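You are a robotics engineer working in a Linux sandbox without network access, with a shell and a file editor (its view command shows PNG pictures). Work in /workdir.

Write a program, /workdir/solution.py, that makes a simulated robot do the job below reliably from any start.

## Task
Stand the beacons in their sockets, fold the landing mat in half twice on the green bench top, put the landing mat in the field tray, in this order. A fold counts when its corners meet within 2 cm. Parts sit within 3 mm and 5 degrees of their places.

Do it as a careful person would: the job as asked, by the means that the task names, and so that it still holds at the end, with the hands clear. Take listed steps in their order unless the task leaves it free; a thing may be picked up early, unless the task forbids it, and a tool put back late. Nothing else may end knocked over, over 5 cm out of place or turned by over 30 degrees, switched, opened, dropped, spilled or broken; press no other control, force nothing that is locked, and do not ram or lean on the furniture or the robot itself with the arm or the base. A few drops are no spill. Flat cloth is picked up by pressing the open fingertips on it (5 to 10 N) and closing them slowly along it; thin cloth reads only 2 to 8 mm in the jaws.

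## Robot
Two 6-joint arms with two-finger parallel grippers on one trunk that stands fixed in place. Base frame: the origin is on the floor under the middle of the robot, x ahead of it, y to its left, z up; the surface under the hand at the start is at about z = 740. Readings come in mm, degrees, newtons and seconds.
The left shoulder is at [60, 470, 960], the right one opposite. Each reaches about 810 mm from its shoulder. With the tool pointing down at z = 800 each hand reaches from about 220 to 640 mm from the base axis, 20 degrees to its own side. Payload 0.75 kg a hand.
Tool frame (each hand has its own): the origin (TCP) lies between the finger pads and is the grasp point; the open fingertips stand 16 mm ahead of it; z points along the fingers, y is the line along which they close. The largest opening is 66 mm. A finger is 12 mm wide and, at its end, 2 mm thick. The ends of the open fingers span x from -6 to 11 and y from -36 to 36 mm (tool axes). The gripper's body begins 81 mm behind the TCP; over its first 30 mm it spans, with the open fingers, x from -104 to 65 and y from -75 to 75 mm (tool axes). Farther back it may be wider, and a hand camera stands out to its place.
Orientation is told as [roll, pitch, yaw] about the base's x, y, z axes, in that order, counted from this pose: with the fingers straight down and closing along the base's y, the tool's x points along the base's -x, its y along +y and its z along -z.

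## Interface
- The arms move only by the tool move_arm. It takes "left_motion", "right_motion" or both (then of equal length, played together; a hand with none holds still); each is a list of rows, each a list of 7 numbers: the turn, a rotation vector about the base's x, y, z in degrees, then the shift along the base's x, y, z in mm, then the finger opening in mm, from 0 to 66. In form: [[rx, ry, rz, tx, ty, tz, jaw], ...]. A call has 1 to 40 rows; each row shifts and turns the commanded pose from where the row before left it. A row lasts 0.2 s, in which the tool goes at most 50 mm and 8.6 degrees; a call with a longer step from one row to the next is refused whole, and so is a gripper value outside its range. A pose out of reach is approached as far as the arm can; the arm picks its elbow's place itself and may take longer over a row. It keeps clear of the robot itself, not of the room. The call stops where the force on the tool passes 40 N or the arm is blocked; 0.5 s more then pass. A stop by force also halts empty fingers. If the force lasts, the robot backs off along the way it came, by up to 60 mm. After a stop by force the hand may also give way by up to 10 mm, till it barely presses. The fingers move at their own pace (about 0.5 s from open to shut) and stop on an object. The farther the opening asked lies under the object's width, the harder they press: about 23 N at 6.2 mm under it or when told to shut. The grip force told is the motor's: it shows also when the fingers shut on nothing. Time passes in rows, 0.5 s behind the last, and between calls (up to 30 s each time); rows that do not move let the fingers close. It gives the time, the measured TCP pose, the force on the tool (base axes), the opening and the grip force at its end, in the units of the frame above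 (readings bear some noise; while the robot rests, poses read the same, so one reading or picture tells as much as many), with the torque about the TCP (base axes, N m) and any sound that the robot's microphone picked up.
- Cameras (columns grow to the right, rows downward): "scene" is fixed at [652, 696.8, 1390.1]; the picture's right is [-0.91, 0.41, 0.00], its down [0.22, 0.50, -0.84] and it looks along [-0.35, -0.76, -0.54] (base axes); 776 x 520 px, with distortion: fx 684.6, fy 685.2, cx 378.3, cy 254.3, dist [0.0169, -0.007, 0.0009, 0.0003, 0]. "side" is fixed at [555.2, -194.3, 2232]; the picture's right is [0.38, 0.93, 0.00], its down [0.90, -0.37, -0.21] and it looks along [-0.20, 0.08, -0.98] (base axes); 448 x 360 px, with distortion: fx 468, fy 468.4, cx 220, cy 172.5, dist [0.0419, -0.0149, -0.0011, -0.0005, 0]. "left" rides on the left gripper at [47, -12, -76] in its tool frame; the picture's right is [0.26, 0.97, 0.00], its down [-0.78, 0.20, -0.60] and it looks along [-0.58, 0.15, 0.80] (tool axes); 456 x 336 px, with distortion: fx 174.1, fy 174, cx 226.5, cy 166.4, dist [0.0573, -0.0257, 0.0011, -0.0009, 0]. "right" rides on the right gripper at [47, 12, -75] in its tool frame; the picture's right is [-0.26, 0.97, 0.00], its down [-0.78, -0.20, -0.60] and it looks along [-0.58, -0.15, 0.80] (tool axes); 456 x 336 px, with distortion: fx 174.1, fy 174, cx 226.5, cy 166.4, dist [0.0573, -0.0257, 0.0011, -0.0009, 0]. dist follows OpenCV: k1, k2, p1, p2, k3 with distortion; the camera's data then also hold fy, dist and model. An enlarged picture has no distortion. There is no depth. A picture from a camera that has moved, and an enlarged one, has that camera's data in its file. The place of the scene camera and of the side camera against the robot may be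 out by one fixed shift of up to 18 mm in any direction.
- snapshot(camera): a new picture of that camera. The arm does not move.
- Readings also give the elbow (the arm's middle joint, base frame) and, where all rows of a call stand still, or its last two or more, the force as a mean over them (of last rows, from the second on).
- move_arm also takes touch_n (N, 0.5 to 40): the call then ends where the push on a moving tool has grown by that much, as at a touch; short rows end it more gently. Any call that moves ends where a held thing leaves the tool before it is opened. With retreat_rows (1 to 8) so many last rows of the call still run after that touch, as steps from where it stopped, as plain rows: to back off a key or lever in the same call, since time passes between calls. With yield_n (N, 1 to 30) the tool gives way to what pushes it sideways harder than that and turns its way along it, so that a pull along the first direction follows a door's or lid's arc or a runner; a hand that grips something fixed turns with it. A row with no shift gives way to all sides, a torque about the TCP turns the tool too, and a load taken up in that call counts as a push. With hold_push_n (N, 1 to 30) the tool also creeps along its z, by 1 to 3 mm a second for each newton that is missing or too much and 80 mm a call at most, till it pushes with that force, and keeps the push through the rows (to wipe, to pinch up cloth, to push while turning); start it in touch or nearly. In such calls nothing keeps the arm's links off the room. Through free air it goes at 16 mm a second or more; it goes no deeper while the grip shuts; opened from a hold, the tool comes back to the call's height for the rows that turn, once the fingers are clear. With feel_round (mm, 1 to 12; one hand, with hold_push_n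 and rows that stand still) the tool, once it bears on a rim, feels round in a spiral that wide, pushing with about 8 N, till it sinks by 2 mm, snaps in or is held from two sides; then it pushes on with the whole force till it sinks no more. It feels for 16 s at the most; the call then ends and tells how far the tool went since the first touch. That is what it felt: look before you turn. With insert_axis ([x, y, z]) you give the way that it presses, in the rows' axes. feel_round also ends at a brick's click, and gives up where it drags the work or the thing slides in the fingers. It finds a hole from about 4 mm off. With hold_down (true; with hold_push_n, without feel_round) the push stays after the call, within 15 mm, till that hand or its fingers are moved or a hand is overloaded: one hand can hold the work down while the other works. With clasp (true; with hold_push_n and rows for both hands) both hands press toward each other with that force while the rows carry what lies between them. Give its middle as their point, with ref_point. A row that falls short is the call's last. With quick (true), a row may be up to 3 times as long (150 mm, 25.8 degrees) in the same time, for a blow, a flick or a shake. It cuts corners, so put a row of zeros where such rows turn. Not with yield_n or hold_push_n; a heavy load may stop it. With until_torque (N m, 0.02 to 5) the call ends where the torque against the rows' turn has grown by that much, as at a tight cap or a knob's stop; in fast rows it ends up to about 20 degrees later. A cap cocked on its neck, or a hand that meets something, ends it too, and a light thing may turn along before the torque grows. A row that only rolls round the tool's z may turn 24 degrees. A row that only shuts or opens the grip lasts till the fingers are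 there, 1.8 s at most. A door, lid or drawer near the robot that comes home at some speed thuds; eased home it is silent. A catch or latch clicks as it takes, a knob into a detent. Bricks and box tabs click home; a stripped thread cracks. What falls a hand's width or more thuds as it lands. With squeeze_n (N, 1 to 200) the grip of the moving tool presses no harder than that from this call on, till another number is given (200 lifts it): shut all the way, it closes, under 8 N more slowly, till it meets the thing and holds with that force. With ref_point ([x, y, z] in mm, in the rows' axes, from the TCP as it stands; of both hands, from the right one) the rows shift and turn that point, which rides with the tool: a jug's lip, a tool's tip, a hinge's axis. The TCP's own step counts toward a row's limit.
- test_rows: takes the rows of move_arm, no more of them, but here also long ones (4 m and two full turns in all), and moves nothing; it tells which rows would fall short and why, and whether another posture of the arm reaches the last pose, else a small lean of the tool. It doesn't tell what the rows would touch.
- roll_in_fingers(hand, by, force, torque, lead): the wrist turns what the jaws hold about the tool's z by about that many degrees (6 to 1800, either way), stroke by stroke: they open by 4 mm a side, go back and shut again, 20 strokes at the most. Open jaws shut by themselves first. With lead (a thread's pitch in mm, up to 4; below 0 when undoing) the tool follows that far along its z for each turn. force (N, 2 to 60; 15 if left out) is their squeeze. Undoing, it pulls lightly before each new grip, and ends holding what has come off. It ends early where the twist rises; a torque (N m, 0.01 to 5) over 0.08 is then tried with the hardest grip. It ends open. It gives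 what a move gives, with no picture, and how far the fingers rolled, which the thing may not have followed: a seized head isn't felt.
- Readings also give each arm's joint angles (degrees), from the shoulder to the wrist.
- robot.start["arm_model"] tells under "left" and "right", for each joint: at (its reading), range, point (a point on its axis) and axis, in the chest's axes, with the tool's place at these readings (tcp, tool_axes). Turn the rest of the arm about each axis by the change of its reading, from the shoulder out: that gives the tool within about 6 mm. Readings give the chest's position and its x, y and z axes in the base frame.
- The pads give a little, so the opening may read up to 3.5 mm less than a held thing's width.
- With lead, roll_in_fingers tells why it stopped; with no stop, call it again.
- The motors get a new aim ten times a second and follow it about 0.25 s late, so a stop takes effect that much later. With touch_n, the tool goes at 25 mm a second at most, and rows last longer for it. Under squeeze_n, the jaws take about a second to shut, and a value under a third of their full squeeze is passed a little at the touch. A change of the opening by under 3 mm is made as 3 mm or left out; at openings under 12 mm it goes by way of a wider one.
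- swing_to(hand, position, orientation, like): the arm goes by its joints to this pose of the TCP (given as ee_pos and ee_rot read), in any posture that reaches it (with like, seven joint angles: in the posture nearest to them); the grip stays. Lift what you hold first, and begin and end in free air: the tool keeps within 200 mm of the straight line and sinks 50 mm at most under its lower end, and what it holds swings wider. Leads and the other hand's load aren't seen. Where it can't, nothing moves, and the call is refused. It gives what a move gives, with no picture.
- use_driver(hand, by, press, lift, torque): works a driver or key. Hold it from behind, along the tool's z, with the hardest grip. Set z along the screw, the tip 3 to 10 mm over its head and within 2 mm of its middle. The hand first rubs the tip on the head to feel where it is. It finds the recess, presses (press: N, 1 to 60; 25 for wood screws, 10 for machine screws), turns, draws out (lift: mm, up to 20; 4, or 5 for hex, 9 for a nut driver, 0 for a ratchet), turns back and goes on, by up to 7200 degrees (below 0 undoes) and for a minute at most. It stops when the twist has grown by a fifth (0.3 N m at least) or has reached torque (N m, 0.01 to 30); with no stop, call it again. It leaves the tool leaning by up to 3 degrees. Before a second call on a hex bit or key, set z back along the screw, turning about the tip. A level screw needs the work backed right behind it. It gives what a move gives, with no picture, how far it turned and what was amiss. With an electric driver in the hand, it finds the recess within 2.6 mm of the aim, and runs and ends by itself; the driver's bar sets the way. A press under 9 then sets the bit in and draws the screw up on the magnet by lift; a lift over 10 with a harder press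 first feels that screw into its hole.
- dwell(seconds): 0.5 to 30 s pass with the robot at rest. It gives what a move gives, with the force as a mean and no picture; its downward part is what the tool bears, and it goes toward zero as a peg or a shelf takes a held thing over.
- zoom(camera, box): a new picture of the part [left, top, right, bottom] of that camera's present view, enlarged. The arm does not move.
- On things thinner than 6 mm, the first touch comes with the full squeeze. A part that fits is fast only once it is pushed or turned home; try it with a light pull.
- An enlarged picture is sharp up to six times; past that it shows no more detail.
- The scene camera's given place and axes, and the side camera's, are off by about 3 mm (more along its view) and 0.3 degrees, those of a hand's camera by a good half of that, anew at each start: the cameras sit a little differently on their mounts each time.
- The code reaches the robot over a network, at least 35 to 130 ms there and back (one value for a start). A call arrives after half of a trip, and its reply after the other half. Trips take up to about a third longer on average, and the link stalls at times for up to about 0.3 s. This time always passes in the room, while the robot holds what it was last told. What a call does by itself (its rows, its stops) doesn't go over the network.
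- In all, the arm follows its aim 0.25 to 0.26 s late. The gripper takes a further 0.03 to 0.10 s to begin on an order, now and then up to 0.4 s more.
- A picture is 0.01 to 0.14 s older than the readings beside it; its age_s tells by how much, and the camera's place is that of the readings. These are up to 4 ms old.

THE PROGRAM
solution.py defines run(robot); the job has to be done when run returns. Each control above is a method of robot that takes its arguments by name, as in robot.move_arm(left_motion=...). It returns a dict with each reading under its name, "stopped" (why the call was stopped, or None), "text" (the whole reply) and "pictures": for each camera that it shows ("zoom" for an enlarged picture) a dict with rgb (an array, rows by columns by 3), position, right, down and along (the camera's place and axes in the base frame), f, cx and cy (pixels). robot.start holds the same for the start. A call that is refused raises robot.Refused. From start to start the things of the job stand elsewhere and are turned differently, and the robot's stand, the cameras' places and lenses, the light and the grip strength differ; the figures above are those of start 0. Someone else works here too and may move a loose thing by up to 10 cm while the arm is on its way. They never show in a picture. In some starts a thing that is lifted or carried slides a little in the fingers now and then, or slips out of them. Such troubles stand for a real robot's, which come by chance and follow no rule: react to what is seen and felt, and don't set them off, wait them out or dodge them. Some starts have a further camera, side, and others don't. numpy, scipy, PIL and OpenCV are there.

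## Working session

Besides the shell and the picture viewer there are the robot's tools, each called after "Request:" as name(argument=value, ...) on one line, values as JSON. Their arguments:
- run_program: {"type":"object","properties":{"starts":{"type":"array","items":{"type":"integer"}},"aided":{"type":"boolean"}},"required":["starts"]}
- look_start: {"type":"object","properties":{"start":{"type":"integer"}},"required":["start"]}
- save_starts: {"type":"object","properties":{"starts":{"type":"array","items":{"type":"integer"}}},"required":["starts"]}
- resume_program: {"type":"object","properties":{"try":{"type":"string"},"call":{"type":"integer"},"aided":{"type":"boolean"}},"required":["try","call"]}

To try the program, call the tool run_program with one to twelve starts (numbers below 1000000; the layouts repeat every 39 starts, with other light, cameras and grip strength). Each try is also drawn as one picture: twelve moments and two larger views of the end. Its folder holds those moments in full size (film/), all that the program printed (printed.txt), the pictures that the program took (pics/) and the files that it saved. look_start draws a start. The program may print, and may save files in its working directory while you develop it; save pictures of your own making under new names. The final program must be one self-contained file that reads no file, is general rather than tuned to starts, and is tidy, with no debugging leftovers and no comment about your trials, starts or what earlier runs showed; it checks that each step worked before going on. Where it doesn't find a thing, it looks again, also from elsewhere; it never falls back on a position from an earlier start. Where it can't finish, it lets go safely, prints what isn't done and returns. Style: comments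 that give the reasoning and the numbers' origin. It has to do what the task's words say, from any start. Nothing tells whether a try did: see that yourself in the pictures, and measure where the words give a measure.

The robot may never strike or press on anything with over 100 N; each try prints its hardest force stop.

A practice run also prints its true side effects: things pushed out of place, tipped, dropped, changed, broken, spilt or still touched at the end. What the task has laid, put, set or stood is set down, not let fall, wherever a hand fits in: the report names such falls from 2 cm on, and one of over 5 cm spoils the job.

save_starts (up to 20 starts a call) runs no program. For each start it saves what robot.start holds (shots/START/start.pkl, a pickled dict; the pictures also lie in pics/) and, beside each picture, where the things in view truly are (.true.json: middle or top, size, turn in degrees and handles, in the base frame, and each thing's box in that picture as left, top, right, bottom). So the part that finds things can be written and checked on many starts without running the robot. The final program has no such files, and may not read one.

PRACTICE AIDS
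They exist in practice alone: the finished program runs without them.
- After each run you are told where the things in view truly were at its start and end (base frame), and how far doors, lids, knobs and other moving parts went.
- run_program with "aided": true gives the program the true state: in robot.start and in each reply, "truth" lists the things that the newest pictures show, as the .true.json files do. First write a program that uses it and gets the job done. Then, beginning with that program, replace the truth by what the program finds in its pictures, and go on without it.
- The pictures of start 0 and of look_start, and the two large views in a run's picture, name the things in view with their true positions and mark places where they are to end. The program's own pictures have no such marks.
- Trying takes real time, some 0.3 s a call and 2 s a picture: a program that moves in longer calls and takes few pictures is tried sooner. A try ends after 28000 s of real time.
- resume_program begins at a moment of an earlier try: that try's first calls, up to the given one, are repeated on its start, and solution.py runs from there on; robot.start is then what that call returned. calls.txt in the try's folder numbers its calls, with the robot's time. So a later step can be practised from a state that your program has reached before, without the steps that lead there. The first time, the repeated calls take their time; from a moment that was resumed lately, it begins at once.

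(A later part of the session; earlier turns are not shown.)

```bash
cd /workdir && cat src/05_dev.py src/10_geometry.py src/25_mat.py src/35_room.py dev/e27.py
```

```text
import pickle, os, time, re
DEV = dict(calls=0, n=0, truth=None, quiet=False)
def rnd(v, k=0):
    import numpy as np
    v = np.round(np.asarray(v, float), k)
    return (v.astype(int) if k == 0 else v).tolist()
def say(*a):
    with open('log.txt', 'a') as f: print(*a, file=f)
def log_move(rig, rows, options):
    r = rig.readings; out = []
    for h in rows:
        P = rig.pose(h); e = Rotation.from_matrix(P.R @ FINGERS_DOWN).as_euler('xyz', degrees=True)
        out.append(('%s %s %s F%s o%.1f g%.0f' % (h[0], rnd(P.p, 1), rnd(e, 1), rnd(r[h + '_force']), r[h + '_opening'], r[h + '_finger_force'])).replace(', ', ','))
    DEV['calls'] += 1
    n = len(next(iter(rows.values())))
    if r['clock'] - DEV.get('clock', 0) < 0.2 * n + 0.3 or 'short' in r['text'] or 'left the' in r['text']: say('  TEXT', n, 'rows:', ' / '.join(l for l in r['text'].splitlines() if not re.match(r'(left_|right_|chest|clock)', l))[:400])
    DEV['clock'] = r['clock']
    say(' %d t=%.0f' % (DEV['calls'], r['clock']), ' | '.join(out), ' '.join(k for k in options if k != 'insert_axis'), (r['stopped'] or '')[:110], r.get('sound') or '')
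def log_truth(reply):
    DEV['calls'] += 1
    t = reply.get('truth')
    if t:
        t = t['things'] if isinstance(t, dict) else t
        DEV['truth'] = t
        for m in t:
            if m['name'] == 'landing mat' and m['own_corners'] != DEV.get('mat'):
                DEV['mat'] = m['own_corners']; say('  TRUE mat', rnd(m['own_corners']), 'top', m['top_z'], 'open', m['lies_open'])
def log_fit(rig, side, view, marks, fit):
    say(('  fit d%d %s %s %s sd%s %d/%d' % (DEV['n'] + 1, side, rnd(fit.turn, 1), rnd(fit.shift), rnd(fit.spread[:3], 1) + rnd(fit.spread[3:]), fit.met.sum(), fit.in_sight.sum())).replace(', ', ','))
    im = view.rgb.copy(); uv = marks_in_picture(view, marks)[1]
    for (u, v), ok in zip(uv[fit.in_sight], fit.met[fit.in_sight]): cv2.circle(im, (int(round(u)), int(round(v))), 1, (0, 0, 255) if ok else (255, 0, 255), -1)
    save('fit_' + side, im)
def save(name, im):
    DEV['n'] += 1
    cv2.imwrite('d%03d_%s.png' % (DEV['n'], name), np.clip(im, 0, 255).astype(np.uint8)[..., ::-1])
def save_plan(name, plan, lines=(), dots=()):
    im = np.clip(plan.rgb, 0, 255).astype(np.uint8)
    for l in lines: cv2.polylines(im, [np.round(np.asarray(l) - plan.low).astype(np.int32)], False, (0, 255, 255), 1)
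    for d in dots: cv2.circle(im, tuple(int(x) for x in np.round(np.asarray(d)[:2] - plan.low)), 3, (255, 0, 255), -1)
    save(name, im.transpose(1, 0, 2)[::-1, ::-1])
def log_dome(view, foot, uv, offset):
    if norm(foot - view.eye) > 400: return
    say('  dome d%d' % (DEV['n'] + 1), rnd(foot, 1), 'n', len(offset), 'rms %.2f' % np.sqrt(np.mean(offset**2)))
    if DEV['quiet']: return
    im = cv2.resize(view.rgb, None, fx=2, fy=2, interpolation=cv2.INTER_CUBIC)
    cv2.polylines(im, [np.round(silhouette(view, foot + BEACON) * 2 + 0.5).astype(np.int32)], True, (0, 255, 255), 1)
    for u, v in uv: cv2.circle(im, (int(round(2 * u + .5)), int(round(2 * v + .5))), 1, (0, 0, 255), -1)
    save('dome', im)
def own():
    """True corners in the program's frame."""
    t = np.array(DEV['mat'], float); (y0, d0), (y1, d1) = DEV['frame']
    t[:, :2] += d0 + np.outer((t[:, 1] - y0) / (y1 - y0), d1 - d0); t[:, 2] -= 740
    return t
def set_frame(room, mat):
    ty = min((-445, -495, -545), key=lambda y: abs(y - room.tray.origin[1])); c0 = np.array(DEV['mat'][0][:2])
    seen = min((c.tip for c in mat.corners()), key=lambda p: np.linalg.norm(p - c0)); d0 = room.tray.origin - [273, ty]
    DEV['frame'] = (ty, d0), (c0[1], (seen - c0 + d0) / 2 if np.linalg.norm(seen - c0 - d0) < 14 else d0); say('frame', rnd(d0), rnd(seen - c0))
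def keep(tag, rig, views, **extra):
    DEV['k'] = DEV.get('k', 0) + 1
    d = dict(views=[{k: v for k, v in w.__dict__.items() if k not in ('smooth', 'masks', 'levels')} for w in views], own=own() if 'frame' in DEV and 'mat' in DEV else None,
             tips={s: rig.tips(s) for s in SIDES}, R={s: rig.pose(s).R for s in SIDES}, **extra)
    pickle.dump(d, open('k%02d_%s.pkl' % (DEV['k'], tag), 'wb'))
def spread(t): return max(np.linalg.norm(p - q) for p in t for q in t)
def opened(): return [m for m in DEV['truth'] if m['name'] == 'landing mat'][0]['lies_open']
def dev_state(rig, tag, low=None, high=None, hands=()):
    views = [rig.fixed_view(n, box(low, high)) for n in rig.fixed] if low is not None else []
    views += [rig.hand_view(s)[0] for s in hands]
    if not views: views = [rig.fixed_view(next(iter(rig.fixed)))]
    keep(tag, rig, views); t = own()
    say(tag, rnd(t), 'tips', rnd([rig.tips(s) - [0, 0, 740] for s in SIDES]), 'far %d' % norm(t[2] - t[3]), 'open', opened())
def report(tag):
    t = own(); say(tag, rnd(t - [*t[:, :2].mean(0), 0]), 'at', rnd(t[:, :2].mean(0)), 'spread', rnd(spread(t)), 'flat', rnd(spread(t[:, :2])), 'open', opened())
LAY = {0: [235, 317], 1: [301, 219], 2: [263, 219], 3: [249, 216], 4: [242, 228], 5: [283, 242], 6: [208, 274], 7: [300, 297], 8: [257, 231], 9: [269, 239], 10: [345, 335], 11: [281, 293], 12: [201, 255], 13: [211, 231], 14: [307, 235], 15: [272, 247], 16: [251, 296], 17: [324, 262], 18: [315, 384], 19: [282, 221], 20: [311, 267], 21: [257, 369], 22: [222, 349], 23: [212, 223], 24: [341, 282], 25: [266, 253], 26: [334, 302], 27: [250, 227], 28: [202, 240], 29: [334, 375], 30: [252, 274], 31: [259, 214], 32: [218, 221], 33: [268, 329], 34: [344, 340], 35: [261, 271], 36: [222, 293], 37: [350, 337], 38: [238, 198]}
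def which(robot):
    t = robot.start['truth']; t = t['things'] if isinstance(t, dict) else t
    c = np.array([m for m in t if m['name'] == 'landing mat'][0]['own_corners'])[0, :2]
    return min(LAY, key=lambda k: norm(c - LAY[k]))
def brief(rig, tag, side):
    rig.hand_view(side); t = own(); say('  ' + tag, rnd(t - [*rig.tips(side)[:2], 0]), 'tips', rnd(rig.tips(side) - [0, 0, 740]), 'spread', rnd(spread(t)))
import copy
import itertools
import re
from functools import cached_property
from typing import NamedTuple

import cv2
import numpy as np
from scipy.spatial.transform import Rotation

# Lengths are in mm, angles in degrees, forces in N; places are in the base frame.
BENCH = 740.0            # height of the bench top, from the task
TIP = 16.0               # the fingertips stand this far ahead of the TCP
WIDE = 66.0              # largest opening
UPPER_ARM, FOREARM, WRIST = 305.8, 300.0, 199.7   # link lengths, from the arm model
SHOULDER = {"left": np.array([60.0, 470.0, 960.0]), "right": np.array([60.0, -470.0, 960.0])}
STAND_FRONT, STAND_TOP = 173.0, 846.0             # the robot's own stand, triangulated in pictures
FINGERS_DOWN = np.diag([-1.0, 1.0, -1.0])         # tool axes at roll = pitch = yaw = 0
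UP = np.array([0.0, 0.0, 1.0])


class Pose(NamedTuple):
    """Place of a TCP and the tool's axes (as columns)."""
    p: np.ndarray
    R: np.ndarray

    def shifted(self, by):
        return Pose(self.p + by, self.R)


def unit(v):
    v = np.asarray(v, float)
    return v / max(np.linalg.norm(v), 1e-9)


def norm(v):
    return np.linalg.norm(v, axis=-1)


def at_height(xy, z):
    return np.array([xy[0], xy[1], z], float)


def way(angle):
    """Level unit vector (x, y) of a heading."""
    return np.array([np.cos(np.radians(angle)), np.sin(np.radians(angle))])


def heading_of(v):
    return float(np.degrees(np.arctan2(v[1], v[0])))


def wrap(angle):
    return (angle + 180.0) % 360.0 - 180.0


def left_of(v):
    """The (x, y) vector or vectors turned a quarter turn to the left."""
    return np.stack([-v[..., 1], v[..., 0]], -1)


def turn(vector):
    return Rotation.from_rotvec(vector, degrees=True).as_matrix()


def turn_vector(R):
    return Rotation.from_matrix(R).as_rotvec(degrees=True)


def tool_axes(heading, lean=0.0):
    """Fingers down, the hand camera looking toward `heading`, the fingertips leaning that way by
    `lean`. The lean is about the closing line, so both fingertips stay at one height."""
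    return Rotation.from_euler("yz", [-lean, heading], degrees=True).as_matrix() @ FINGERS_DOWN


def tips_at(point, R):
    """The pose that has the middle between the fingertips at `point`."""
    return Pose(np.asarray(point, float) - TIP * R[:, 2], R)


def reach_to_spare(side, pose):
    """How much farther out the wrist could go. Joint 2 ends with the upper arm 9 degrees above
    level, which shortens the reach for wrists below that line."""
    d = pose.p - WRIST * pose.R[:, 2] - SHOULDER[side]
    out = np.hypot(d[0], d[1])
    if d[2] > out * np.tan(np.radians(9.0)):
        return UPPER_ARM + FOREARM - np.hypot(out, d[2])
    elbow = UPPER_ARM * way(9.0)
    if out < elbow[0]:
        return FOREARM
    return FOREARM - np.hypot(out - elbow[0], d[2] - elbow[1])


def reaching(side, point, R, sideways=False):
    """The pose with the fingertips at `point` and the axes R, tipped away from the shoulder (or
    only along y) by as little as brings it well within reach."""
    axis = at_height(-left_of(unit((point - SHOULDER[side])[:2] * [not sideways, 1])), 0)
    poses = [tips_at(point, turn(tilt * axis) @ R) for tilt in range(0, 57, 4)]
    return next((pose for pose in poses if reach_to_spare(side, pose) > 20), poses[-1])


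# The hand's bulk as boxes in tool axes: finger rail, hand camera, the housing opposite it, wrist.
HAND_BOXES = np.array([[(-35, -76, -125), (30, 76, -81)], [(30, -32, -100), (66, 32, -60)],
                       [(-104, -28, -150), (-35, 28, -81)], [(-40, -45, -230), (40, 45, -125)]], float)
HAND = np.array([corner for low, high in HAND_BOXES for corner in itertools.product(*zip(low, high))])


def stand_clearance(pose):
    corners = pose.p + HAND @ pose.R.T
    return np.maximum(corners[:, 0] - STAND_FRONT, corners[:, 2] - STAND_TOP).min()


def gap_between(a, b):
    """The gap between two hands, from a grid of points in each to the boxes of the other."""
    grid = np.array(list(itertools.product(np.linspace(0, 1, 6), repeat=3)))
    body = np.vstack([low + (high - low) * grid for low, high in HAND_BOXES])

    def one_way(a, b):
        points = ((a.p + body @ a.R.T - b.p) @ b.R)[:, None]
        return norm(points - np.clip(points, HAND_BOXES[:, 0], HAND_BOXES[:, 1])).min()
    return min(one_way(a, b), one_way(b, a))


def elbow_of(side, pose):
    """The elbow's place (elbow up) for a pose."""
    d = pose.p - WRIST * pose.R[:, 2] - SHOULDER[side]
    out, far = np.hypot(d[0], d[1]), min(norm(d), UPPER_ARM + FOREARM - 1)
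    rise = np.arctan2(d[2], out) + np.arccos((UPPER_ARM**2 + far**2 - FOREARM**2) / (2 * UPPER_ARM * far))
    return SHOULDER[side] + UPPER_ARM * at_height(np.cos(rise) * d[:2] / out, np.sin(rise))


def arm_balls(side, pose):
    """Balls (x, y, z, radius) that cover an arm, to tell what it hides from a camera."""
    wrist, elbow = pose.p - WRIST * pose.R[:, 2], elbow_of(side, pose)
    balls = [(*(a + (b - a) * t), 55.0)
             for a, b in ((SHOULDER[side] - 110 * UP, SHOULDER[side]), (SHOULDER[side], elbow), (elbow, wrist))
             for t in np.linspace(0, 1, 8)]
    hand = [(0, 0, -170, 55), (0, 0, -120, 55), (0, 50, -100, 50), (0, -50, -100, 50), (-75, 0, -120, 55),
            (45, 0, -85, 32), (0, 35, -50, 42), (0, -35, -50, 42), (0, 25, -5, 30), (0, -25, -5, 30)]
    return np.array(balls + [(*(pose.p + pose.R @ ball[:3]), ball[3]) for ball in hand])


def hidden(eye, points, balls):
    """Which points an eye cannot see for the balls or for the robot's stand."""
    d = points - eye
    far = norm(d)
    d = d / far[:, None]
    out = np.zeros(len(points), bool)
    for *middle, radius in balls:
        to = np.array(middle) - eye
        along = d @ to
        out |= (along > 0) & (along < far + radius) & (to @ to - along**2 < radius**2)
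    if eye[2] > STAND_TOP:
        crossing = eye[0] + d[:, 0] * (STAND_TOP - eye[2]) / np.minimum(d[:, 2], -1e-6)
        out |= crossing < STAND_FRONT + 4
    return out


# ---------------------------------------------------------------- the mat in a plan

MAT = 360.0      # the mat's side and the width of its dark hem, measured in enlarged pictures
HEM = 8.0


class Corner(NamedTuple):
    """A corner of the mat's outline: its tip and the directions of its two edges. Seen from the
    tip, `port` is the edge on the left."""
    tip: np.ndarray
    port: np.ndarray
    starboard: np.ndarray

    @property
    def inward(self):
        return unit(self.port + self.starboard)


class Mat:
    """The mat's outline in a plan: the largest orange patch with its print and its hem."""

    def __init__(self, plan):
        self.plan = plan
        self.outline = None
        count, labels, stats, _ = cv2.connectedComponentsWithStats(
            morph(morph(plan.masks[ORANGE], cv2.MORPH_OPEN, 1), cv2.MORPH_CLOSE, 12).astype(np.uint8))
        if count < 2 or stats[1:, cv2.CC_STAT_AREA].max() < 2000:
            return
        cloth = labels == 1 + stats[1:, cv2.CC_STAT_AREA].argmax()
        # At a square corner the hem reaches 1.4 times its width beyond the orange.
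        hem = morph(cloth, cv2.MORPH_DILATE, int(1.5 * HEM) + 2) & ~plan.masks[GREEN] & ~plan.masks[AMBER] & plan.known
        rim = max(cv2.findContours(morph(cloth | hem, cv2.MORPH_OPEN, 1).astype(np.uint8), cv2.RETR_EXTERNAL,
                                   cv2.CHAIN_APPROX_NONE)[0], key=cv2.contourArea)
        if cv2.contourArea(rim, True) < 0:
            rim = rim[::-1]
        self.mask = cv2.fillPoly(np.zeros(cloth.shape, np.uint8), [rim], 1) > 0
        self.outline = rim[:, 0] + plan.low     # counterclockwise
        self.area = float(self.mask.sum())
        self.middle = np.argwhere(self.mask).mean(0)[::-1] + plan.low
        self.whole = not (morph(self.mask, cv2.MORPH_DILATE, 4) & ~plan.known).any()

    def corners(self):
        """The four corners of the largest quadrilateral in the outline, counterclockwise."""
        hull = np.sort(cv2.convexHull(self.outline.astype(np.float32), returnPoints=False)[:, 0])
        points = self.outline[hull]
        best, picked = -1.0, None
        for i in range(len(points)):
            for j in range(i + 2, len(points)):
                height = (points - points[i]) @ left_of(points[j] - points[i])
                if np.ptp(height) > best:
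                    best, picked = np.ptp(height), (i, j, height.argmin(), height.argmax())
        return [self.corner_at(hull[k]) for k in sorted(picked)]

    def corner_at(self, index):
        n = len(self.outline)
        tip = self.outline[index]
        edges = []
        for sense in (-1, 1):
            run = self.outline[(index + sense * np.arange(1, 70)) % n]
            run = run[(norm(run - tip) > 6) & (norm(run - tip) < 50)]
            edges.append(unit(run.mean(0) - tip) if len(run) else unit(self.middle - tip))
        return Corner(tip.astype(float), *edges)


# ---------------------------------------------------------------- what lies where

def box(low, high, z=BENCH):
    return np.array([(x, y, z) for x in (low[0], high[0]) for y in (low[1], high[1])], float)


class Room:
    """What the cameras last showed of the bench, the tray, the beacons and the mat."""

    def __init__(self, rig):
        self.rig = rig
        self.main = next(iter(rig.fixed))
        self.bench = self.cloth = np.zeros((0, 7))
        self.tray, self.beacons = None, []

    @property
    def marks(self):
        return np.vstack([self.bench, self.cloth] + ([self.tray.marks()] if self.tray else []))

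    def forget_mat(self):
        """Once the mat has been touched, its old edges would mislead the hands' cameras."""
        self.cloth = self.cloth[:0]

    def survey(self):
        rig = self.rig
        rig.park()
        whole = rig.fixed_view(self.main)
        self.bench = bench_marks(whole)
        self.cloth = edge_marks(whole, ORANGE, 9.0)
        for name in rig.fixed:
            if name != self.main:
                other = rig.fixed_view(name)
                rig.fixed_fits[name] = locate(other, self.marks, other.eye, (0.5, 15.0), (20, 12, 8, 5, 4))
                other.correct(turn(rig.fixed_fits[name].turn), rig.fixed_fits[name].shift, other.eye)  #DEV
                log_fit(rig, name, other, self.marks, rig.fixed_fits[name])  #DEV
        self.look_at_tray()

    def views_of(self, low, high, marks):
        """Pictures of a part of the bench, one after another for as long as more are asked for:
        from the fixed cameras, then from the right hand held high over it."""
        for name in self.rig.fixed:
            yield self.rig.fixed_view(name, box(low, high))
        for y in (-480.0, -250.0):
            self.rig.go({"right": Pose(np.array([340.0, y, 1040.0]), tool_axes(0, -15))}, step=48.0)
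            yield self.rig.hand_view("right", marks)[0]

    def look_at_tray(self):
        low, high = (150, -800), (600, -150)
        for view in self.views_of(low, high, np.vstack([self.bench, self.cloth])):
            tray = find_tray(view, low, high)
            if tray and view.name in self.rig.fixed:
                view = self.rig.fixed_view(view.name, box(tray.middle - 200, tray.middle + 160))
            tray = tray and fit_tray(view, tray)
            if tray:
                self.tray = tray
                say('tray', view.name, rnd(tray.origin, 1), rnd(heading_of(tray.ahead), 1))  #DEV
                return
        raise Trouble("the field tray was not found")

    def look_at_beacons(self):
        self.beacons = []
        for view in self.views_of((170, -800), (800, 100), self.marks):
            for foot in find_domes(view):
                if all(norm(foot - other) > 30 for other in self.beacons):
                    fitted = fit_dome(view, foot + 4 * UP * self.tray.covers(foot), 0.5)
                    self.beacons.append(foot if fitted is None else fitted)
            if len(self.beacons) >= 3:
                break
        say('beacons', rnd(self.beacons))  #DEV

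    def free_spot(self, near):
        """The place on bare bench, 55 mm from everything, that is nearest to `near`."""
        low, high = near - 200, near + 200
        plan = Plan([self.rig.fixed_view(name, box(low, high)) for name in self.rig.fixed], low, high)
        spots = np.argwhere(morph(plan.masks[GREEN] | ~plan.known, cv2.MORPH_ERODE, 55))[:, ::-1] + plan.low
        spots = spots[(spots[:, 0] > 280) & ~self.tray.covers(spots, 55)]
        return at_height(spots[norm(spots - near).argmin()] if len(spots) else near, BENCH)

    def look_at_mat(self, low=(150, -250), high=(800, 600)):
        views = [self.rig.fixed_view(name, box(low, high)) for name in self.rig.fixed]
        self.cloth = edge_marks(views[0], ORANGE, 9.0)
        mat = Mat(Plan(views, low, high))
        if mat.outline is not None: save_plan('mat', mat.plan, [mat.outline], [c.tip for c in mat.corners()]); say('mat', rnd([c.tip for c in mat.corners()]), 'area %.2f' % (mat.area / MAT**2), mat.whole)  #DEV
        return mat
STARTS = [1, 17, 3, 6, 7, 20, 11, 14, 16, 19, 24, 33]
def run(robot):
    try: job(robot)
    except Trouble as t: say('GAVE UP', t); print('GAVE UP', t)
def job(robot):
    n = STARTS.index(which(robot)); DEV['quiet'] = True
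    DEV['far'] = ('end', 'loop')[n % 2]; DEV['high'] = (90, 140, 190)[n // 2 % 3]; DEV['drop'] = (12, 36)[n // 6]
    DEV['pitch'] = (35, 15)[n // 3 % 2]; DEV['stow'] = (60.0, 46.0)[n // 2 % 2]
    say('VAR', *(DEV[k] for k in ('far', 'high', 'drop', 'pitch', 'stow')))
    rig = Rig(robot); room = Room(rig); room.survey(); set_frame(room, room.look_at_mat())
    Beacons(rig, room).run(); say('BEACONS done', rig.readings['clock'])
    f = Folding(rig, room)
    f.fold_once()
    strip = f.look((200, -200), (580, 320)); t = own(); dev_state(rig, 'F1', (270, -150), (510, 270))
    say('FOLD1 err', rnd(t[0] - t[3]), rnd(t[1] - t[2]), 'open', opened())
    f.fold_again(strip)
    def look(tag, low=(200, -260), high=(580, 260)):
        packet = f.look(low, high); c = own()[:, :2].mean(0) + [70, -70]; dev_state(rig, tag, c - 125, c + 125); report(tag + '='); return packet
    packet = look('F2')
    if spread(own()) > 60: raise Trouble('fold 2')
    f.stow(packet); c = room.tray.middle; look('IN', c - 140, c + 140)
```

```bash
cd /workdir && cat src/40_beacons.py; cat src/20_vision.py
```

```text
# ---------------------------------------------------------------- step 1: the beacons

BEACON_JAWS = 58.0     # 11 mm to spare each side, yet clear of a neighbour 70 mm away
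SLIDE = 16.0           # a beacon that slides in the fingers catches again this much lower, by its round top
LOW_CARRY = TRAY_RIM + SLIDE + 3            # a carried foot clears the tray and the mat's ridge ...
HIGH_CARRY = BENCH + BEACON_HEIGHT + 22     # ... or also the standing beacons
RIGHTING_LEAN = -32.0  # a fallen beacon is taken at this lean and stands a quarter turn later: at
                       # both ends the hand's body clears the bench by 15 mm or more
DOWN = [0.0, 0.0, -1.0]


def distance_to_leg(point, a, b):
    share = np.clip((point - a) @ (b - a) / max((b - a) @ (b - a), 1e-9), 0, 1)
    return norm(point - a - share * (b - a))


class Beacons:
    """Takes the beacons to their sockets with the right hand, which alone reaches the tray."""

    def __init__(self, rig, room):
        self.rig, self.room = rig, room
        self.grip = np.zeros(3)     # the held beacon's foot in tool axes
        self.lean = 0.0             # the hand's lean with that beacon upright
        self.width = 0.0            # the opening that goes with that grip
        self.unseen_slide = False
        self.others = []

    def free_sockets(self):
        return [socket for socket in self.room.tray.sockets
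                if all(norm((foot - socket)[:2]) > 8 for foot in self.room.beacons)]

    def loose(self):
        return [foot for foot in self.room.beacons
                if all(norm((foot - socket)[:2]) > 8 for socket in self.room.tray.sockets)]

    def run(self):
        rig, room = self.rig, self.room
        for _ in range(14):
            room.look_at_beacons()
            if not self.free_sockets():
                return
            if not self.loose():
                raise Trouble("a beacon was not found")
            try:
                fallen = self.take(min(self.loose(), key=lambda p: norm(p[:2] - room.tray.origin)))
                if fallen:
                    self.pick_up(*fallen)
                elif self.lean > 20 or not self.seat():
                    self.set_aside()
            except Trouble as trouble:
                print("Trying again:", trouble)
                say("TROUBLE", trouble)  #DEV
            self.let_go()
            rig.park(["right"])
            room.look_at_tray()
        raise Trouble("the beacons would not go into their sockets")

    def grasp_for(self, foot):
        """The most upright grasp within reach whose fingers keep clear of the other things."""
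        def cost(heading, lean):
            pose = Pose(foot + GRIP_HEIGHT * UP, tool_axes(heading, lean))
            fingers = foot[:2] + np.outer([-42, -32, 32, 42], left_of(way(heading)))
            gap = min([norm(fingers - other[:2]).min() - BEACON_RADIUS for other in self.others] + [30.0])
            return (2 * abs(lean) + 0.1 * abs(heading) + 3 * (30 - gap) + 50 * self.room.tray.covers(fingers, 4).any()
                    + 50 * max(0, 20 - reach_to_spare("right", pose)) + 50 * max(0, 12 - stand_clearance(pose)))
        return min(itertools.product(range(-60, 91, 15), range(-30, 46, 5)), key=lambda c: cost(*c))

    def take(self, foot):
        """Come down in stages and look at each: the beacon may be moved while the hand is on its
        way. If it turns out to have fallen over, tell how it lies instead of taking it."""
        rig, room = self.rig, self.room
        self.others = [other for other in room.beacons if other is not foot]
        heights, stage = (130.0, 50.0, 0.0), 0
        for _ in range(12):
            if stage == 0:
                heading, self.lean = self.grasp_for(foot)
                say('TAKE', rnd(foot), heading, self.lean)  #DEV
            goal = Pose(foot + (GRIP_HEIGHT + heights[stage]) * UP, tool_axes(heading, self.lean))
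            if rig.go({"right": goal}, step=(48.0, 25.0, 12.0)[stage], jaws={"right": BEACON_JAWS}):
                raise Trouble("the hand met something on its way to a beacon")
            if stage:
                rig.settle({"right": goal}, within=(3.0, 2.0)[stage - 1], degrees=1.0, tries=2)
            view, _ = rig.hand_view("right", room.marks)
            fallen = stage == 0 and find_lying(view, foot, room.tray)
            if fallen:
                return fallen
            before = foot
            fits = (fit_dome(view, guess, 3.0) for guess in [before] + find_domes(view))
            foot = next((fit for fit in fits if fit is not None and norm(fit - before) < 130
                         and all(norm(fit - other) > 25 for other in self.others)), None)
            if foot is None:
                raise Trouble("the beacon is no longer where it stood")
            off = rig.pose("right").R.T @ (foot + GRIP_HEIGHT * UP - rig.pose("right").p)
            if norm(foot - before) > (25, 10, 10)[stage]:
                rig.go({"right": rig.pose("right").shifted(max(heights[1] - heights[stage], 0) * UP)})
                stage = 0
            elif stage < 2:
                stage += 1
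            elif (np.abs(off) < [3, 4, 3]).all():
                break
        else:
            raise Trouble("the hand did not come to rest round the beacon")
        self.shut_on(foot)
        return None

    def shut_on(self, foot):
        self.rig.play({"right": [(np.zeros(3), np.zeros(3), jaw) for jaw in (48, 42, 37, 25)]})
        pose = self.rig.pose("right")
        self.grip, self.width, self.unseen_slide = pose.R.T @ (foot - pose.p), self.rig.opening("right"), False
        self.check_hold()

    def pick_up(self, point, axis):
        """Stand a fallen beacon on the bench. If it lies awkwardly for that, only lay it down
        again where the next attempt will find it handy."""
        rig, room = self.rig, self.room
        spot = room.free_spot(room.tray.middle + [0, 200])
        off = wrap(heading_of(axis) - heading_of(point - SHOULDER["right"]))
        pose = Pose(point, tool_axes(heading_of(axis), RIGHTING_LEAN))
        handy = abs(off) < 115 and reach_to_spare("right", pose) > 15 and stand_clearance(pose) > 10
        say('FALLEN', rnd(point), rnd(axis, 2), handy)  #DEV
        lean = RIGHTING_LEAN if handy else 0.0
        reverse = 180 * (not handy and abs(off) > 90)      # keeps the wrist off its end stop
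        for height, step in ((70, 40.0), (35, 15.0), (3, 10.0)):
            goal = Pose(point + height * UP, reaching("right", point, tool_axes(heading_of(axis) + reverse, lean)).R)
            if rig.go({"right": goal}, step=step, jaws={"right": BEACON_JAWS - 6}):
                break
            if height == 70:    # it may have rolled on
                point, axis = find_lying(rig.hand_view("right", room.marks)[0], point, room.tray) or (point, axis)
            else:
                rig.settle({"right": goal}, within=3.0, degrees=2.0, tries=2)
        self.shut_on(point - GRIP_HEIGHT * at_height(axis, 0))
        rig.lift(["right"], 85)
        if handy:
            self.lean = 90 + RIGHTING_LEAN
            rig.go({"right": self.holding_at(at_height(spot, HIGH_CARRY))}, step=30.0)
            rig.go({"right": self.holding_at(spot + 14 * UP)}, step=12.0)
        else:
            R = tool_axes(heading_of(spot - SHOULDER["right"]) + 80 - reverse)
            rig.follow({"right": [Pose(at_height(spot, z), R) for z in (HIGH_CARRY + 25, BENCH + 34)]}, step=20.0)
        self.check_hold()
        self.press_down(14)

    def check_hold(self):
        """The opening is steady to 0.3 mm; it narrows by 2 mm when the beacon slides."""
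        opening = self.rig.opening("right")
        if abs(opening - 2 * DOME_RADIUS) > 5:
            raise Trouble("the beacon is not in the fingers")
        if opening < self.width - 1.2:
            self.grip = self.grip + SLIDE * tool_axes(0, self.lean).T @ DOWN
            self.width, self.unseen_slide = opening, True
            say('  SLID', opening)  #DEV

    def held_foot(self):
        pose = self.rig.pose("right")
        return pose.p + pose.R @ self.grip

    def holding_at(self, foot):
        """The pose that has the held beacon upright with its foot there."""
        R = tool_axes(heading_of(self.room.tray.ahead), self.lean)
        return Pose(foot - R @ self.grip, R)

    def carry(self, *places):
        """Lift and carry over the places, as low as what stands on the way allows."""
        stops = [self.held_foot()[:2]] + [place[:2] for place in places]
        crowded = any(distance_to_leg(other[:2], a, b) < 65 for other in self.others for a, b in zip(stops, stops[1:]))
        z = HIGH_CARRY if crowded else LOW_CARRY
        for _ in range(3):      # the soft joints lag behind a lift
            if self.held_foot()[2] < z - 6:
                self.rig.go({"right": self.rig.pose("right").shifted((z - self.held_foot()[2]) * UP)}, step=20.0)
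        self.check_hold()
        self.rig.follow({"right": [self.holding_at(at_height(place, z)) for place in places]}, step=30.0)
        self.check_hold()

    def look_at_load(self):
        """Find the held beacon anew (it may slide in the fingers); also tell whether the sockets
        are where they were."""
        self.check_hold()
        marks = self.room.marks
        view, fit = self.rig.hand_view("right", marks, self.held_foot() + BEACON)
        view.masks[AMBER] |= view.masks[YELLOW]      # the dome's rim mirrors the green bench
        fits = (fit_dome(view, self.held_foot() + off * UP, 3.0) for off in (0, -7, 7))
        foot = next((foot for foot in fits if foot is not None), None)
        if foot is not None:
            pose = self.rig.pose("right")
            self.grip, self.unseen_slide = pose.R.T @ (foot - pose.p), False
        say('  grip', rnd(self.grip, 1))  #DEV
        return fit is not None and fit.met[marks[:, 6] == YELLOW].sum() >= 15

    def seat(self):
        """Stand the held beacon in the farthest free socket; tells whether it went in."""
        rig, room = self.rig, self.room
        for _ in range(3):
            socket = self.free_sockets()[0]
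            say('SEAT', rnd(socket, 1))  #DEV
            self.carry(socket[:2] + 75 * room.tray.ahead, socket)
            if self.look_at_load():
                break
            rig.park(["right"])
            room.look_at_tray()
            room.look_at_beacons()
        else:
            return False
        aim = socket[:2]
        for attempt in range(4):
            if self.unseen_slide or (attempt and self.grip[2] > GRIP_HEIGHT + 7):      # held by its top, it pivots
                return False
            rig.settle({"right": self.holding_at(at_height(aim, TRAY_RIM + 18))}, within=3.0, degrees=1.0, tries=2)
            self.sink_to(aim)
            if self.held_foot()[2] > SOCKET_TOP - 2:      # on the rim
                self.look_at_load()
                aim = aim - 0.5 * np.clip((self.held_foot() - socket)[:2], -3, 3)
                say('  RIM', rnd(self.held_foot() - socket, 1))  #DEV
                if attempt < 2:
                    continue
                self.press_down(12, feel_round=3)
            for _ in range(2):
                if self.held_foot()[2] > TRAY_FLOOR + 2:
                    self.press_down(10)
            self.look_at_load()
            say('  SEATED?', rnd(self.held_foot() - socket, 1))  #DEV
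            if self.held_foot()[2] < TRAY_FLOOR + 5:
                return True
        return False

    def sink_to(self, aim):
        """The bore leaves 1 mm all round, but whenever the wrist reverses, its friction tilts the
        hand by a degree, 4 mm at the foot. So the hand only ever sinks, and steers as it does."""
        free = None
        for height in (17, 12, 8, 5, 2.5, -4, -9):
            if height in (12, 5, 2.5):
                self.look_at_load()
            foot = self.held_foot()
            drop = np.clip(foot[2] - SOCKET_TOP - height, 1.5, 12 if height > 0 else 6.5)
            sideways = np.clip(aim - foot[:2], -0.8 * drop, 0.8 * drop) * (height > -9)
            self.rig.play({"right": [(np.zeros(3), at_height(sideways, -drop), self.rig.jaw["right"])]})
            say('   foot', rnd(self.held_foot() - at_height(aim, SOCKET_TOP), 1))  #DEV
            force = self.rig.readings["right_force"][2]
            free = force if free is None else free
            if force > free + 14:      # more than the joints' friction: it bears on the ring
                break

    def press_down(self, rows, **options):
        self.rig.hold_still(["right"], rows, hold_push_n=7, insert_axis=DOWN, **options)

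    def set_aside(self):
        """Stand the held beacon on the bench near the tray, to take it again with a fresh, upright grip."""
        spot = self.room.free_spot(self.room.tray.middle + [0, 200])
        self.carry(spot)
        self.rig.go({"right": self.holding_at(spot + 10 * UP)}, step=12.0)
        self.press_down(14)

    def let_go(self):
        rig = self.rig
        rig.play({"right": [(np.zeros(3), np.zeros(3), jaw) for jaw in (42, BEACON_JAWS)]})
        rig.go({"right": rig.pose("right").shifted(80 * UP)}, step=25.0)


# ---------------------------------------------------------------- pictures

GREEN, ORANGE, YELLOW, AMBER = range(4)   # bench, mat, sockets, beacon domes


class View:
    """A picture with its camera. `blind` marks pixels that show the robot itself."""

    def __init__(self, picture, name=""):
        self.name = name
        self.rgb = np.asarray(picture["rgb"])
        self.eye = np.array(picture["position"], float)
        self.axes = np.array([picture["right"], picture["down"], picture["along"]], float)
        self.f = np.array([picture["f"], picture.get("fy", picture["f"])], float)
        self.centre = np.array([picture["cx"], picture["cy"]], float)
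        self.dist = np.array(picture.get("dist", np.zeros(5)), float)
        self.size = np.array(self.rgb.shape[1::-1])
        self.blind = np.zeros(self.rgb.shape[:2], bool)

    def correct(self, R, shift, pivot):
        """Turn the camera about `pivot` and shift it."""
        self.eye = pivot + shift + R @ (self.eye - pivot)
        self.axes = self.axes @ R.T

    def project(self, points):
        q = (np.asarray(points, float) - self.eye) @ self.axes.T
        x, y = (q[..., k] / np.maximum(q[..., 2], 1e-3) for k in (0, 1))
        k1, k2, p1, p2, k3 = self.dist
        r = np.minimum(x * x + y * y, 3.0)    # the lens model folds back outside the picture
        gain = 1 + r * (k1 + r * (k2 + r * k3))
        uv = np.stack([x * gain + 2 * p1 * x * y + p2 * (r + 2 * x * x),
                       y * gain + p1 * (r + 2 * y * y) + 2 * p2 * x * y], -1) * self.f + self.centre
        return np.where((q[..., 2:] > 5) & (np.abs(x) + np.abs(y) < 6)[..., None], uv, -1e4)

    def rays(self, uv):
        K = np.array([[self.f[0], 0, self.centre[0]], [0, self.f[1], self.centre[1]], [0, 0, 1]])
        flat = cv2.undistortPoints(np.array(uv, float).reshape(-1, 1, 2), K, self.dist).reshape(-1, 2)
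        return np.c_[flat, np.ones(len(flat))] @ self.axes

    def on_plane(self, uv, z=BENCH):
        d = self.rays(uv)
        return self.eye + d * ((z - self.eye[2]) / np.minimum(d[:, 2], -1e-3))[:, None]

    def inside(self, uv, margin=2):
        return ((uv >= margin) & (uv <= self.size - 1 - margin)).all(-1)

    def sees(self, points):
        uv = self.project(points)
        return self.inside(uv) & (self.sample(self.blind, uv) == 0)

    @staticmethod
    def sample(image, uv):
        uv = np.asarray(uv, np.float32)
        grid = uv.reshape(len(uv), -1, 2)
        got = cv2.remap(np.asarray(image, np.float32), grid[..., 0], grid[..., 1], cv2.INTER_LINEAR,
                        borderMode=cv2.BORDER_REPLICATE)
        return got.reshape(uv.shape[:-1] + image.shape[2:])

    @cached_property
    def smooth(self):
        return balanced(cv2.GaussianBlur(self.rgb.astype(np.float32), (0, 0), 0.8))

    @cached_property
    def masks(self):
        return colour_masks(self.smooth)

    @cached_property
    def levels(self):
        """For each colour a measure that is linear in the pixel, so its steepest step is the edge."""
        r, g, b = np.moveaxis(self.smooth, 2, 0)
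        return [2 * g - r - b, r - g, (r + g) / 2 - b, r - b]

    def edges_along(self, colour, uv, normal, reach):
        """From each pixel, the distance along its normal to the nearest place where the colour
        ends (nan where there is none within reach)."""
        t = np.arange(-reach - 3, reach + 4.0)
        line = uv[:, None] + normal[:, None] * t[:, None]
        level, there = self.sample(self.levels[colour], line), self.sample(self.masks[colour], line) > 0.5
        bad = (self.sample(self.blind, line) > 0) | ~self.inside(line, 1)
        step = level[:, :-2] - level[:, 2:]
        before, here, after = step[:, 1:-3], step[:, 2:-2], step[:, 3:-1]
        ok = ((here >= before) & (here > after) & (here > np.maximum(0.2 * level[:, :-6], 4))
              & (there[:, :-6] | there[:, 1:-5]) & ~(there[:, 5:-1] & there[:, 6:]) & ~bad[:, :-6] & ~bad[:, 6:])
        offset = t[3:-3] + 0.5 * (before - after) / np.minimum(before + after - 2 * here, -1e-6)
        best = np.where(ok, np.abs(offset), np.inf).argmin(1)
        rows = np.arange(len(uv))
        return np.where(ok[rows, best], offset[rows, best], np.nan)


def log_ratios(rgb):
    """u = log(green / red) and v = log(green / blue), which brightness leaves alone, and the brightness."""
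    r, g, b = np.moveaxis(np.asarray(rgb, np.float32) + 8, -1, 0)
    return np.log(g / r), np.log(g / b), np.maximum(r, g)


def balanced(rgb):
    """The picture without its camera's colour cast. A cast moves all colours along u + v = 0, and
    the bench, at (0.30, 0.14) in neutral light, shows by how much."""
    u, v, top = log_ratios(rgb[::4, ::4])
    bench = (u + v > 0.27) & (u > 0) & (v > -0.2) & (v < 0.5) & (top > 42)
    cast = np.median((u - v)[bench]) / 2 - 0.08 if bench.mean() > 0.03 else 0.0
    return rgb * np.exp([cast, 0.0, -cast], dtype=np.float32)


def colour_masks(rgb):
    """Colour classes: the bench lies at u + v = 0.44, the mat at (-0.75, 0.65), the domes at
    u = -0.44 and the sockets at u = -0.2, both with v over 0.7."""
    u, v, top = log_ratios(rgb)
    return [(u + v > 0.27) & (u > 0.08) & (v > -0.1) & (v < 0.4) & (top > 42),
            (u < -0.42) & (v > 0.25) & (v < -1.45 * u) & (top > 75),
            (u > -0.33) & (u < 0) & (v > 0.5) & (top > 55),
            (u <= -0.29) & (v > 0.5) & (v > -1.55 * u) & (top > 48)]


def finger_shadow(view, pose, opening):
    """Pixels of a hand's picture that its own fingers cover: hulls of the tapering fingers, with
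    a margin for the camera's mount."""
    mask = np.zeros(view.rgb.shape[:2], np.uint8)
    hull = np.array([(x, y, z) for xs, ys, z in (((-7, 8), (-1, 3), 17), ((-14, 19), (-1, 27), -45),
                                                 ((-14, 19), (-1, 27), -80)) for x in xs for y in ys], float)
    for sign in (-1, 1):
        points = (hull + [0, opening / 2, 0]) * [1, sign, 1]
        q = (points @ pose.R.T + pose.p - view.eye) @ view.axes.T
        uv = q[:, :2] / np.maximum(q[:, 2:], 4) * view.f + view.centre
        cv2.fillConvexPoly(mask, cv2.convexHull(np.clip(uv, -5e3, 5e3).astype(np.int32)), 1)
    return cv2.dilate(mask, np.ones((9, 9), np.uint8)) > 0


def arm_shadow(view, balls):
    """Pixels whose sight of the bench the arms or the stand cut off (worked out on a coarse grid)."""
    w, h = view.size
    u, v = np.meshgrid(np.arange(2, w, 4.0), np.arange(2, h, 4.0))
    cut = hidden(view.eye, view.on_plane(np.c_[u.ravel(), v.ravel()]), balls).reshape(u.shape)
    return cv2.resize(cut.astype(np.uint8), (int(w), int(h)), interpolation=cv2.INTER_NEAREST) > 0


# A mark is a point on an edge where a colour ends: x, y, foot and top height of the wall that it
# belongs to (equal for flat edges), the normal (x, y) out of the colour, and the colour.

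def edge_marks(view, colour, spacing=5.0):
    """Marks for the edges of a colour in a picture, taken to lie on the bench."""
    mask = cv2.morphologyEx(view.masks[colour].astype(np.uint8), cv2.MORPH_OPEN, np.ones((3, 3), np.uint8))
    rims = [c[:, 0].astype(float) for c in cv2.findContours(mask, cv2.RETR_LIST, cv2.CHAIN_APPROX_NONE)[0]
            if len(c) > 60]
    if not rims:
        return np.zeros((0, 7))
    uv = np.vstack(rims)
    run = np.vstack([np.roll(c, -3, 0) - np.roll(c, 3, 0) for c in rims])
    straight = norm(run) > 5
    uv, normal = uv[straight], left_of(run[straight]) / norm(run[straight])[:, None]
    offset = view.edges_along(colour, uv, normal, 3)
    found = np.isfinite(offset)
    if not found.any():
        return np.zeros((0, 7))
    uv, normal = uv[found] + normal[found] * offset[found, None], normal[found]
    points = view.on_plane(uv, BENCH + 0.5)
    outward = left_of((view.on_plane(uv + left_of(normal), BENCH + 0.5) - points)[:, :2])
    outward *= np.sign((outward * (view.on_plane(uv + normal, BENCH + 0.5) - points)[:, :2]).sum(1))[:, None]
    marks = np.c_[points, points[:, 2], outward / np.maximum(norm(outward), 1e-9)[:, None], np.full(len(uv), colour)]
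    return marks[np.unique(np.round(marks[:, :2] / spacing), axis=0, return_index=True)[1]]


def marks_in_picture(view, marks):
    """The marks' points as the camera sees them (a wall's foot where its face shows, else its
    top), their pixels, their normals in the picture and the pixels per mm across them."""
    outward = np.c_[marks[:, 4:6], np.zeros(len(marks))]
    facing = ((view.eye[:2] - marks[:, :2]) * outward[:, :2]).sum(1) > 0
    points = np.c_[marks[:, :2], np.where(facing == (marks[:, 6] != GREEN), marks[:, 2], marks[:, 3])]
    uv = view.project(points)
    normal = left_of(view.project(points + np.cross(UP, outward)) - uv)
    normal /= np.maximum(norm(normal), 1e-9)[:, None]
    scale = (normal * (view.project(points + outward) - uv)).sum(1)
    return points, uv, normal * np.sign(scale)[:, None], np.abs(scale)


class Fit(NamedTuple):
    """A camera's correction (turn vector, shift), its standard errors, and which marks were in
    sight and which of those were met."""
    turn: np.ndarray
    shift: np.ndarray
    spread: np.ndarray
    in_sight: np.ndarray
    met: np.ndarray


def locate(view, marks, pivot, doubt, reaches=(30, 24, 16, 10, 6, 4, 4), slack=1.0, first=(0, 0, 0)):
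    """The correction of a view's camera that lays the marks on the picture's edges. `doubt` holds
    the prior errors of the turn and of the shift; `slack` is how far (mm) a good mark may be off."""
    view.masks, view.levels     # worked out once, before the view is copied
    start, x = copy.copy(view), np.r_[first, np.zeros(3)]
    prior = np.diag(1 / np.concatenate([np.broadcast_to(d, 3) for d in doubt])**2.0)
    information = prior

    def moved(by):
        other = copy.copy(start)
        other.correct(turn(by[:3]), by[3:], pivot)
        return other

    for reach in reaches:
        points, uv, normal, scale = marks_in_picture(moved(x), marks)
        in_sight = view.inside(uv, 4) & (view.sample(view.blind, uv) == 0)
        offset = np.full(len(marks), np.nan)
        for colour in np.unique(marks[in_sight, 6]).astype(int):
            some = in_sight & (marks[:, 6] == colour)
            offset[some] = view.edges_along(colour, uv[some], normal[some], reach)
        met = np.isfinite(offset)
        if met.sum() < 10:
            met[:] = False
            break
        points, normal, goal = points[met], normal[met], (uv + normal * offset[:, None])[met]
        noise = np.hypot(0.5, slack * scale[met])
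        for _ in range(4):
            now = moved(x).project(points)
            miss = ((goal - now) * normal).sum(1)
            J = np.stack([((moved(x + d).project(points) - now) * normal).sum(1) / 0.05 for d in 0.05 * np.eye(6)], 1)
            # Geman-McClure weights drop raised cloth and wrong matches; neighbouring marks err
            # alike, so each counts as a tenth of a measurement.
            weight = 0.1 / noise**2 / (1 + (miss / np.maximum(noise, reach / 6))**2)**2
            information = J.T @ (J * weight[:, None]) + prior
            x = x + np.linalg.solve(information, J.T @ (weight * miss) - prior @ x)
        met[met] = np.abs(miss) < 2 * noise
    return Fit(x[:3], x[3:], np.sqrt(np.diag(np.linalg.inv(information))), in_sight, met)


class Plan:
    """The bench seen from straight above at 1 mm a pixel, pieced together from views; the first
    view that shows a place paints it."""

    def __init__(self, views, low, high, z=BENCH + 1):
        self.low = np.floor(low)
        x, y = np.meshgrid(*(np.arange(a, b) for a, b in zip(self.low, high)))
        points = np.dstack([x, y, np.full(x.shape, z)])
        self.rgb, self.known = np.zeros(points.shape, np.float32), np.zeros(x.shape, bool)
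        for view in views:
            uv = view.project(points)
            new = view.inside(uv) & (view.sample(view.blind, uv) == 0) & ~self.known
            self.rgb[new] = view.sample(view.smooth, uv)[new]
            self.known |= new
        self.masks = [mask & self.known for mask in colour_masks(self.rgb)]

    def at(self, image, xy):
        return View.sample(image, np.asarray(xy) - self.low)


def disc(radius):
    return cv2.getStructuringElement(cv2.MORPH_ELLIPSE, (2 * radius + 1, 2 * radius + 1))


def morph(mask, operation, radius):
    return cv2.morphologyEx(mask.astype(np.uint8), operation, disc(radius)) > 0
```

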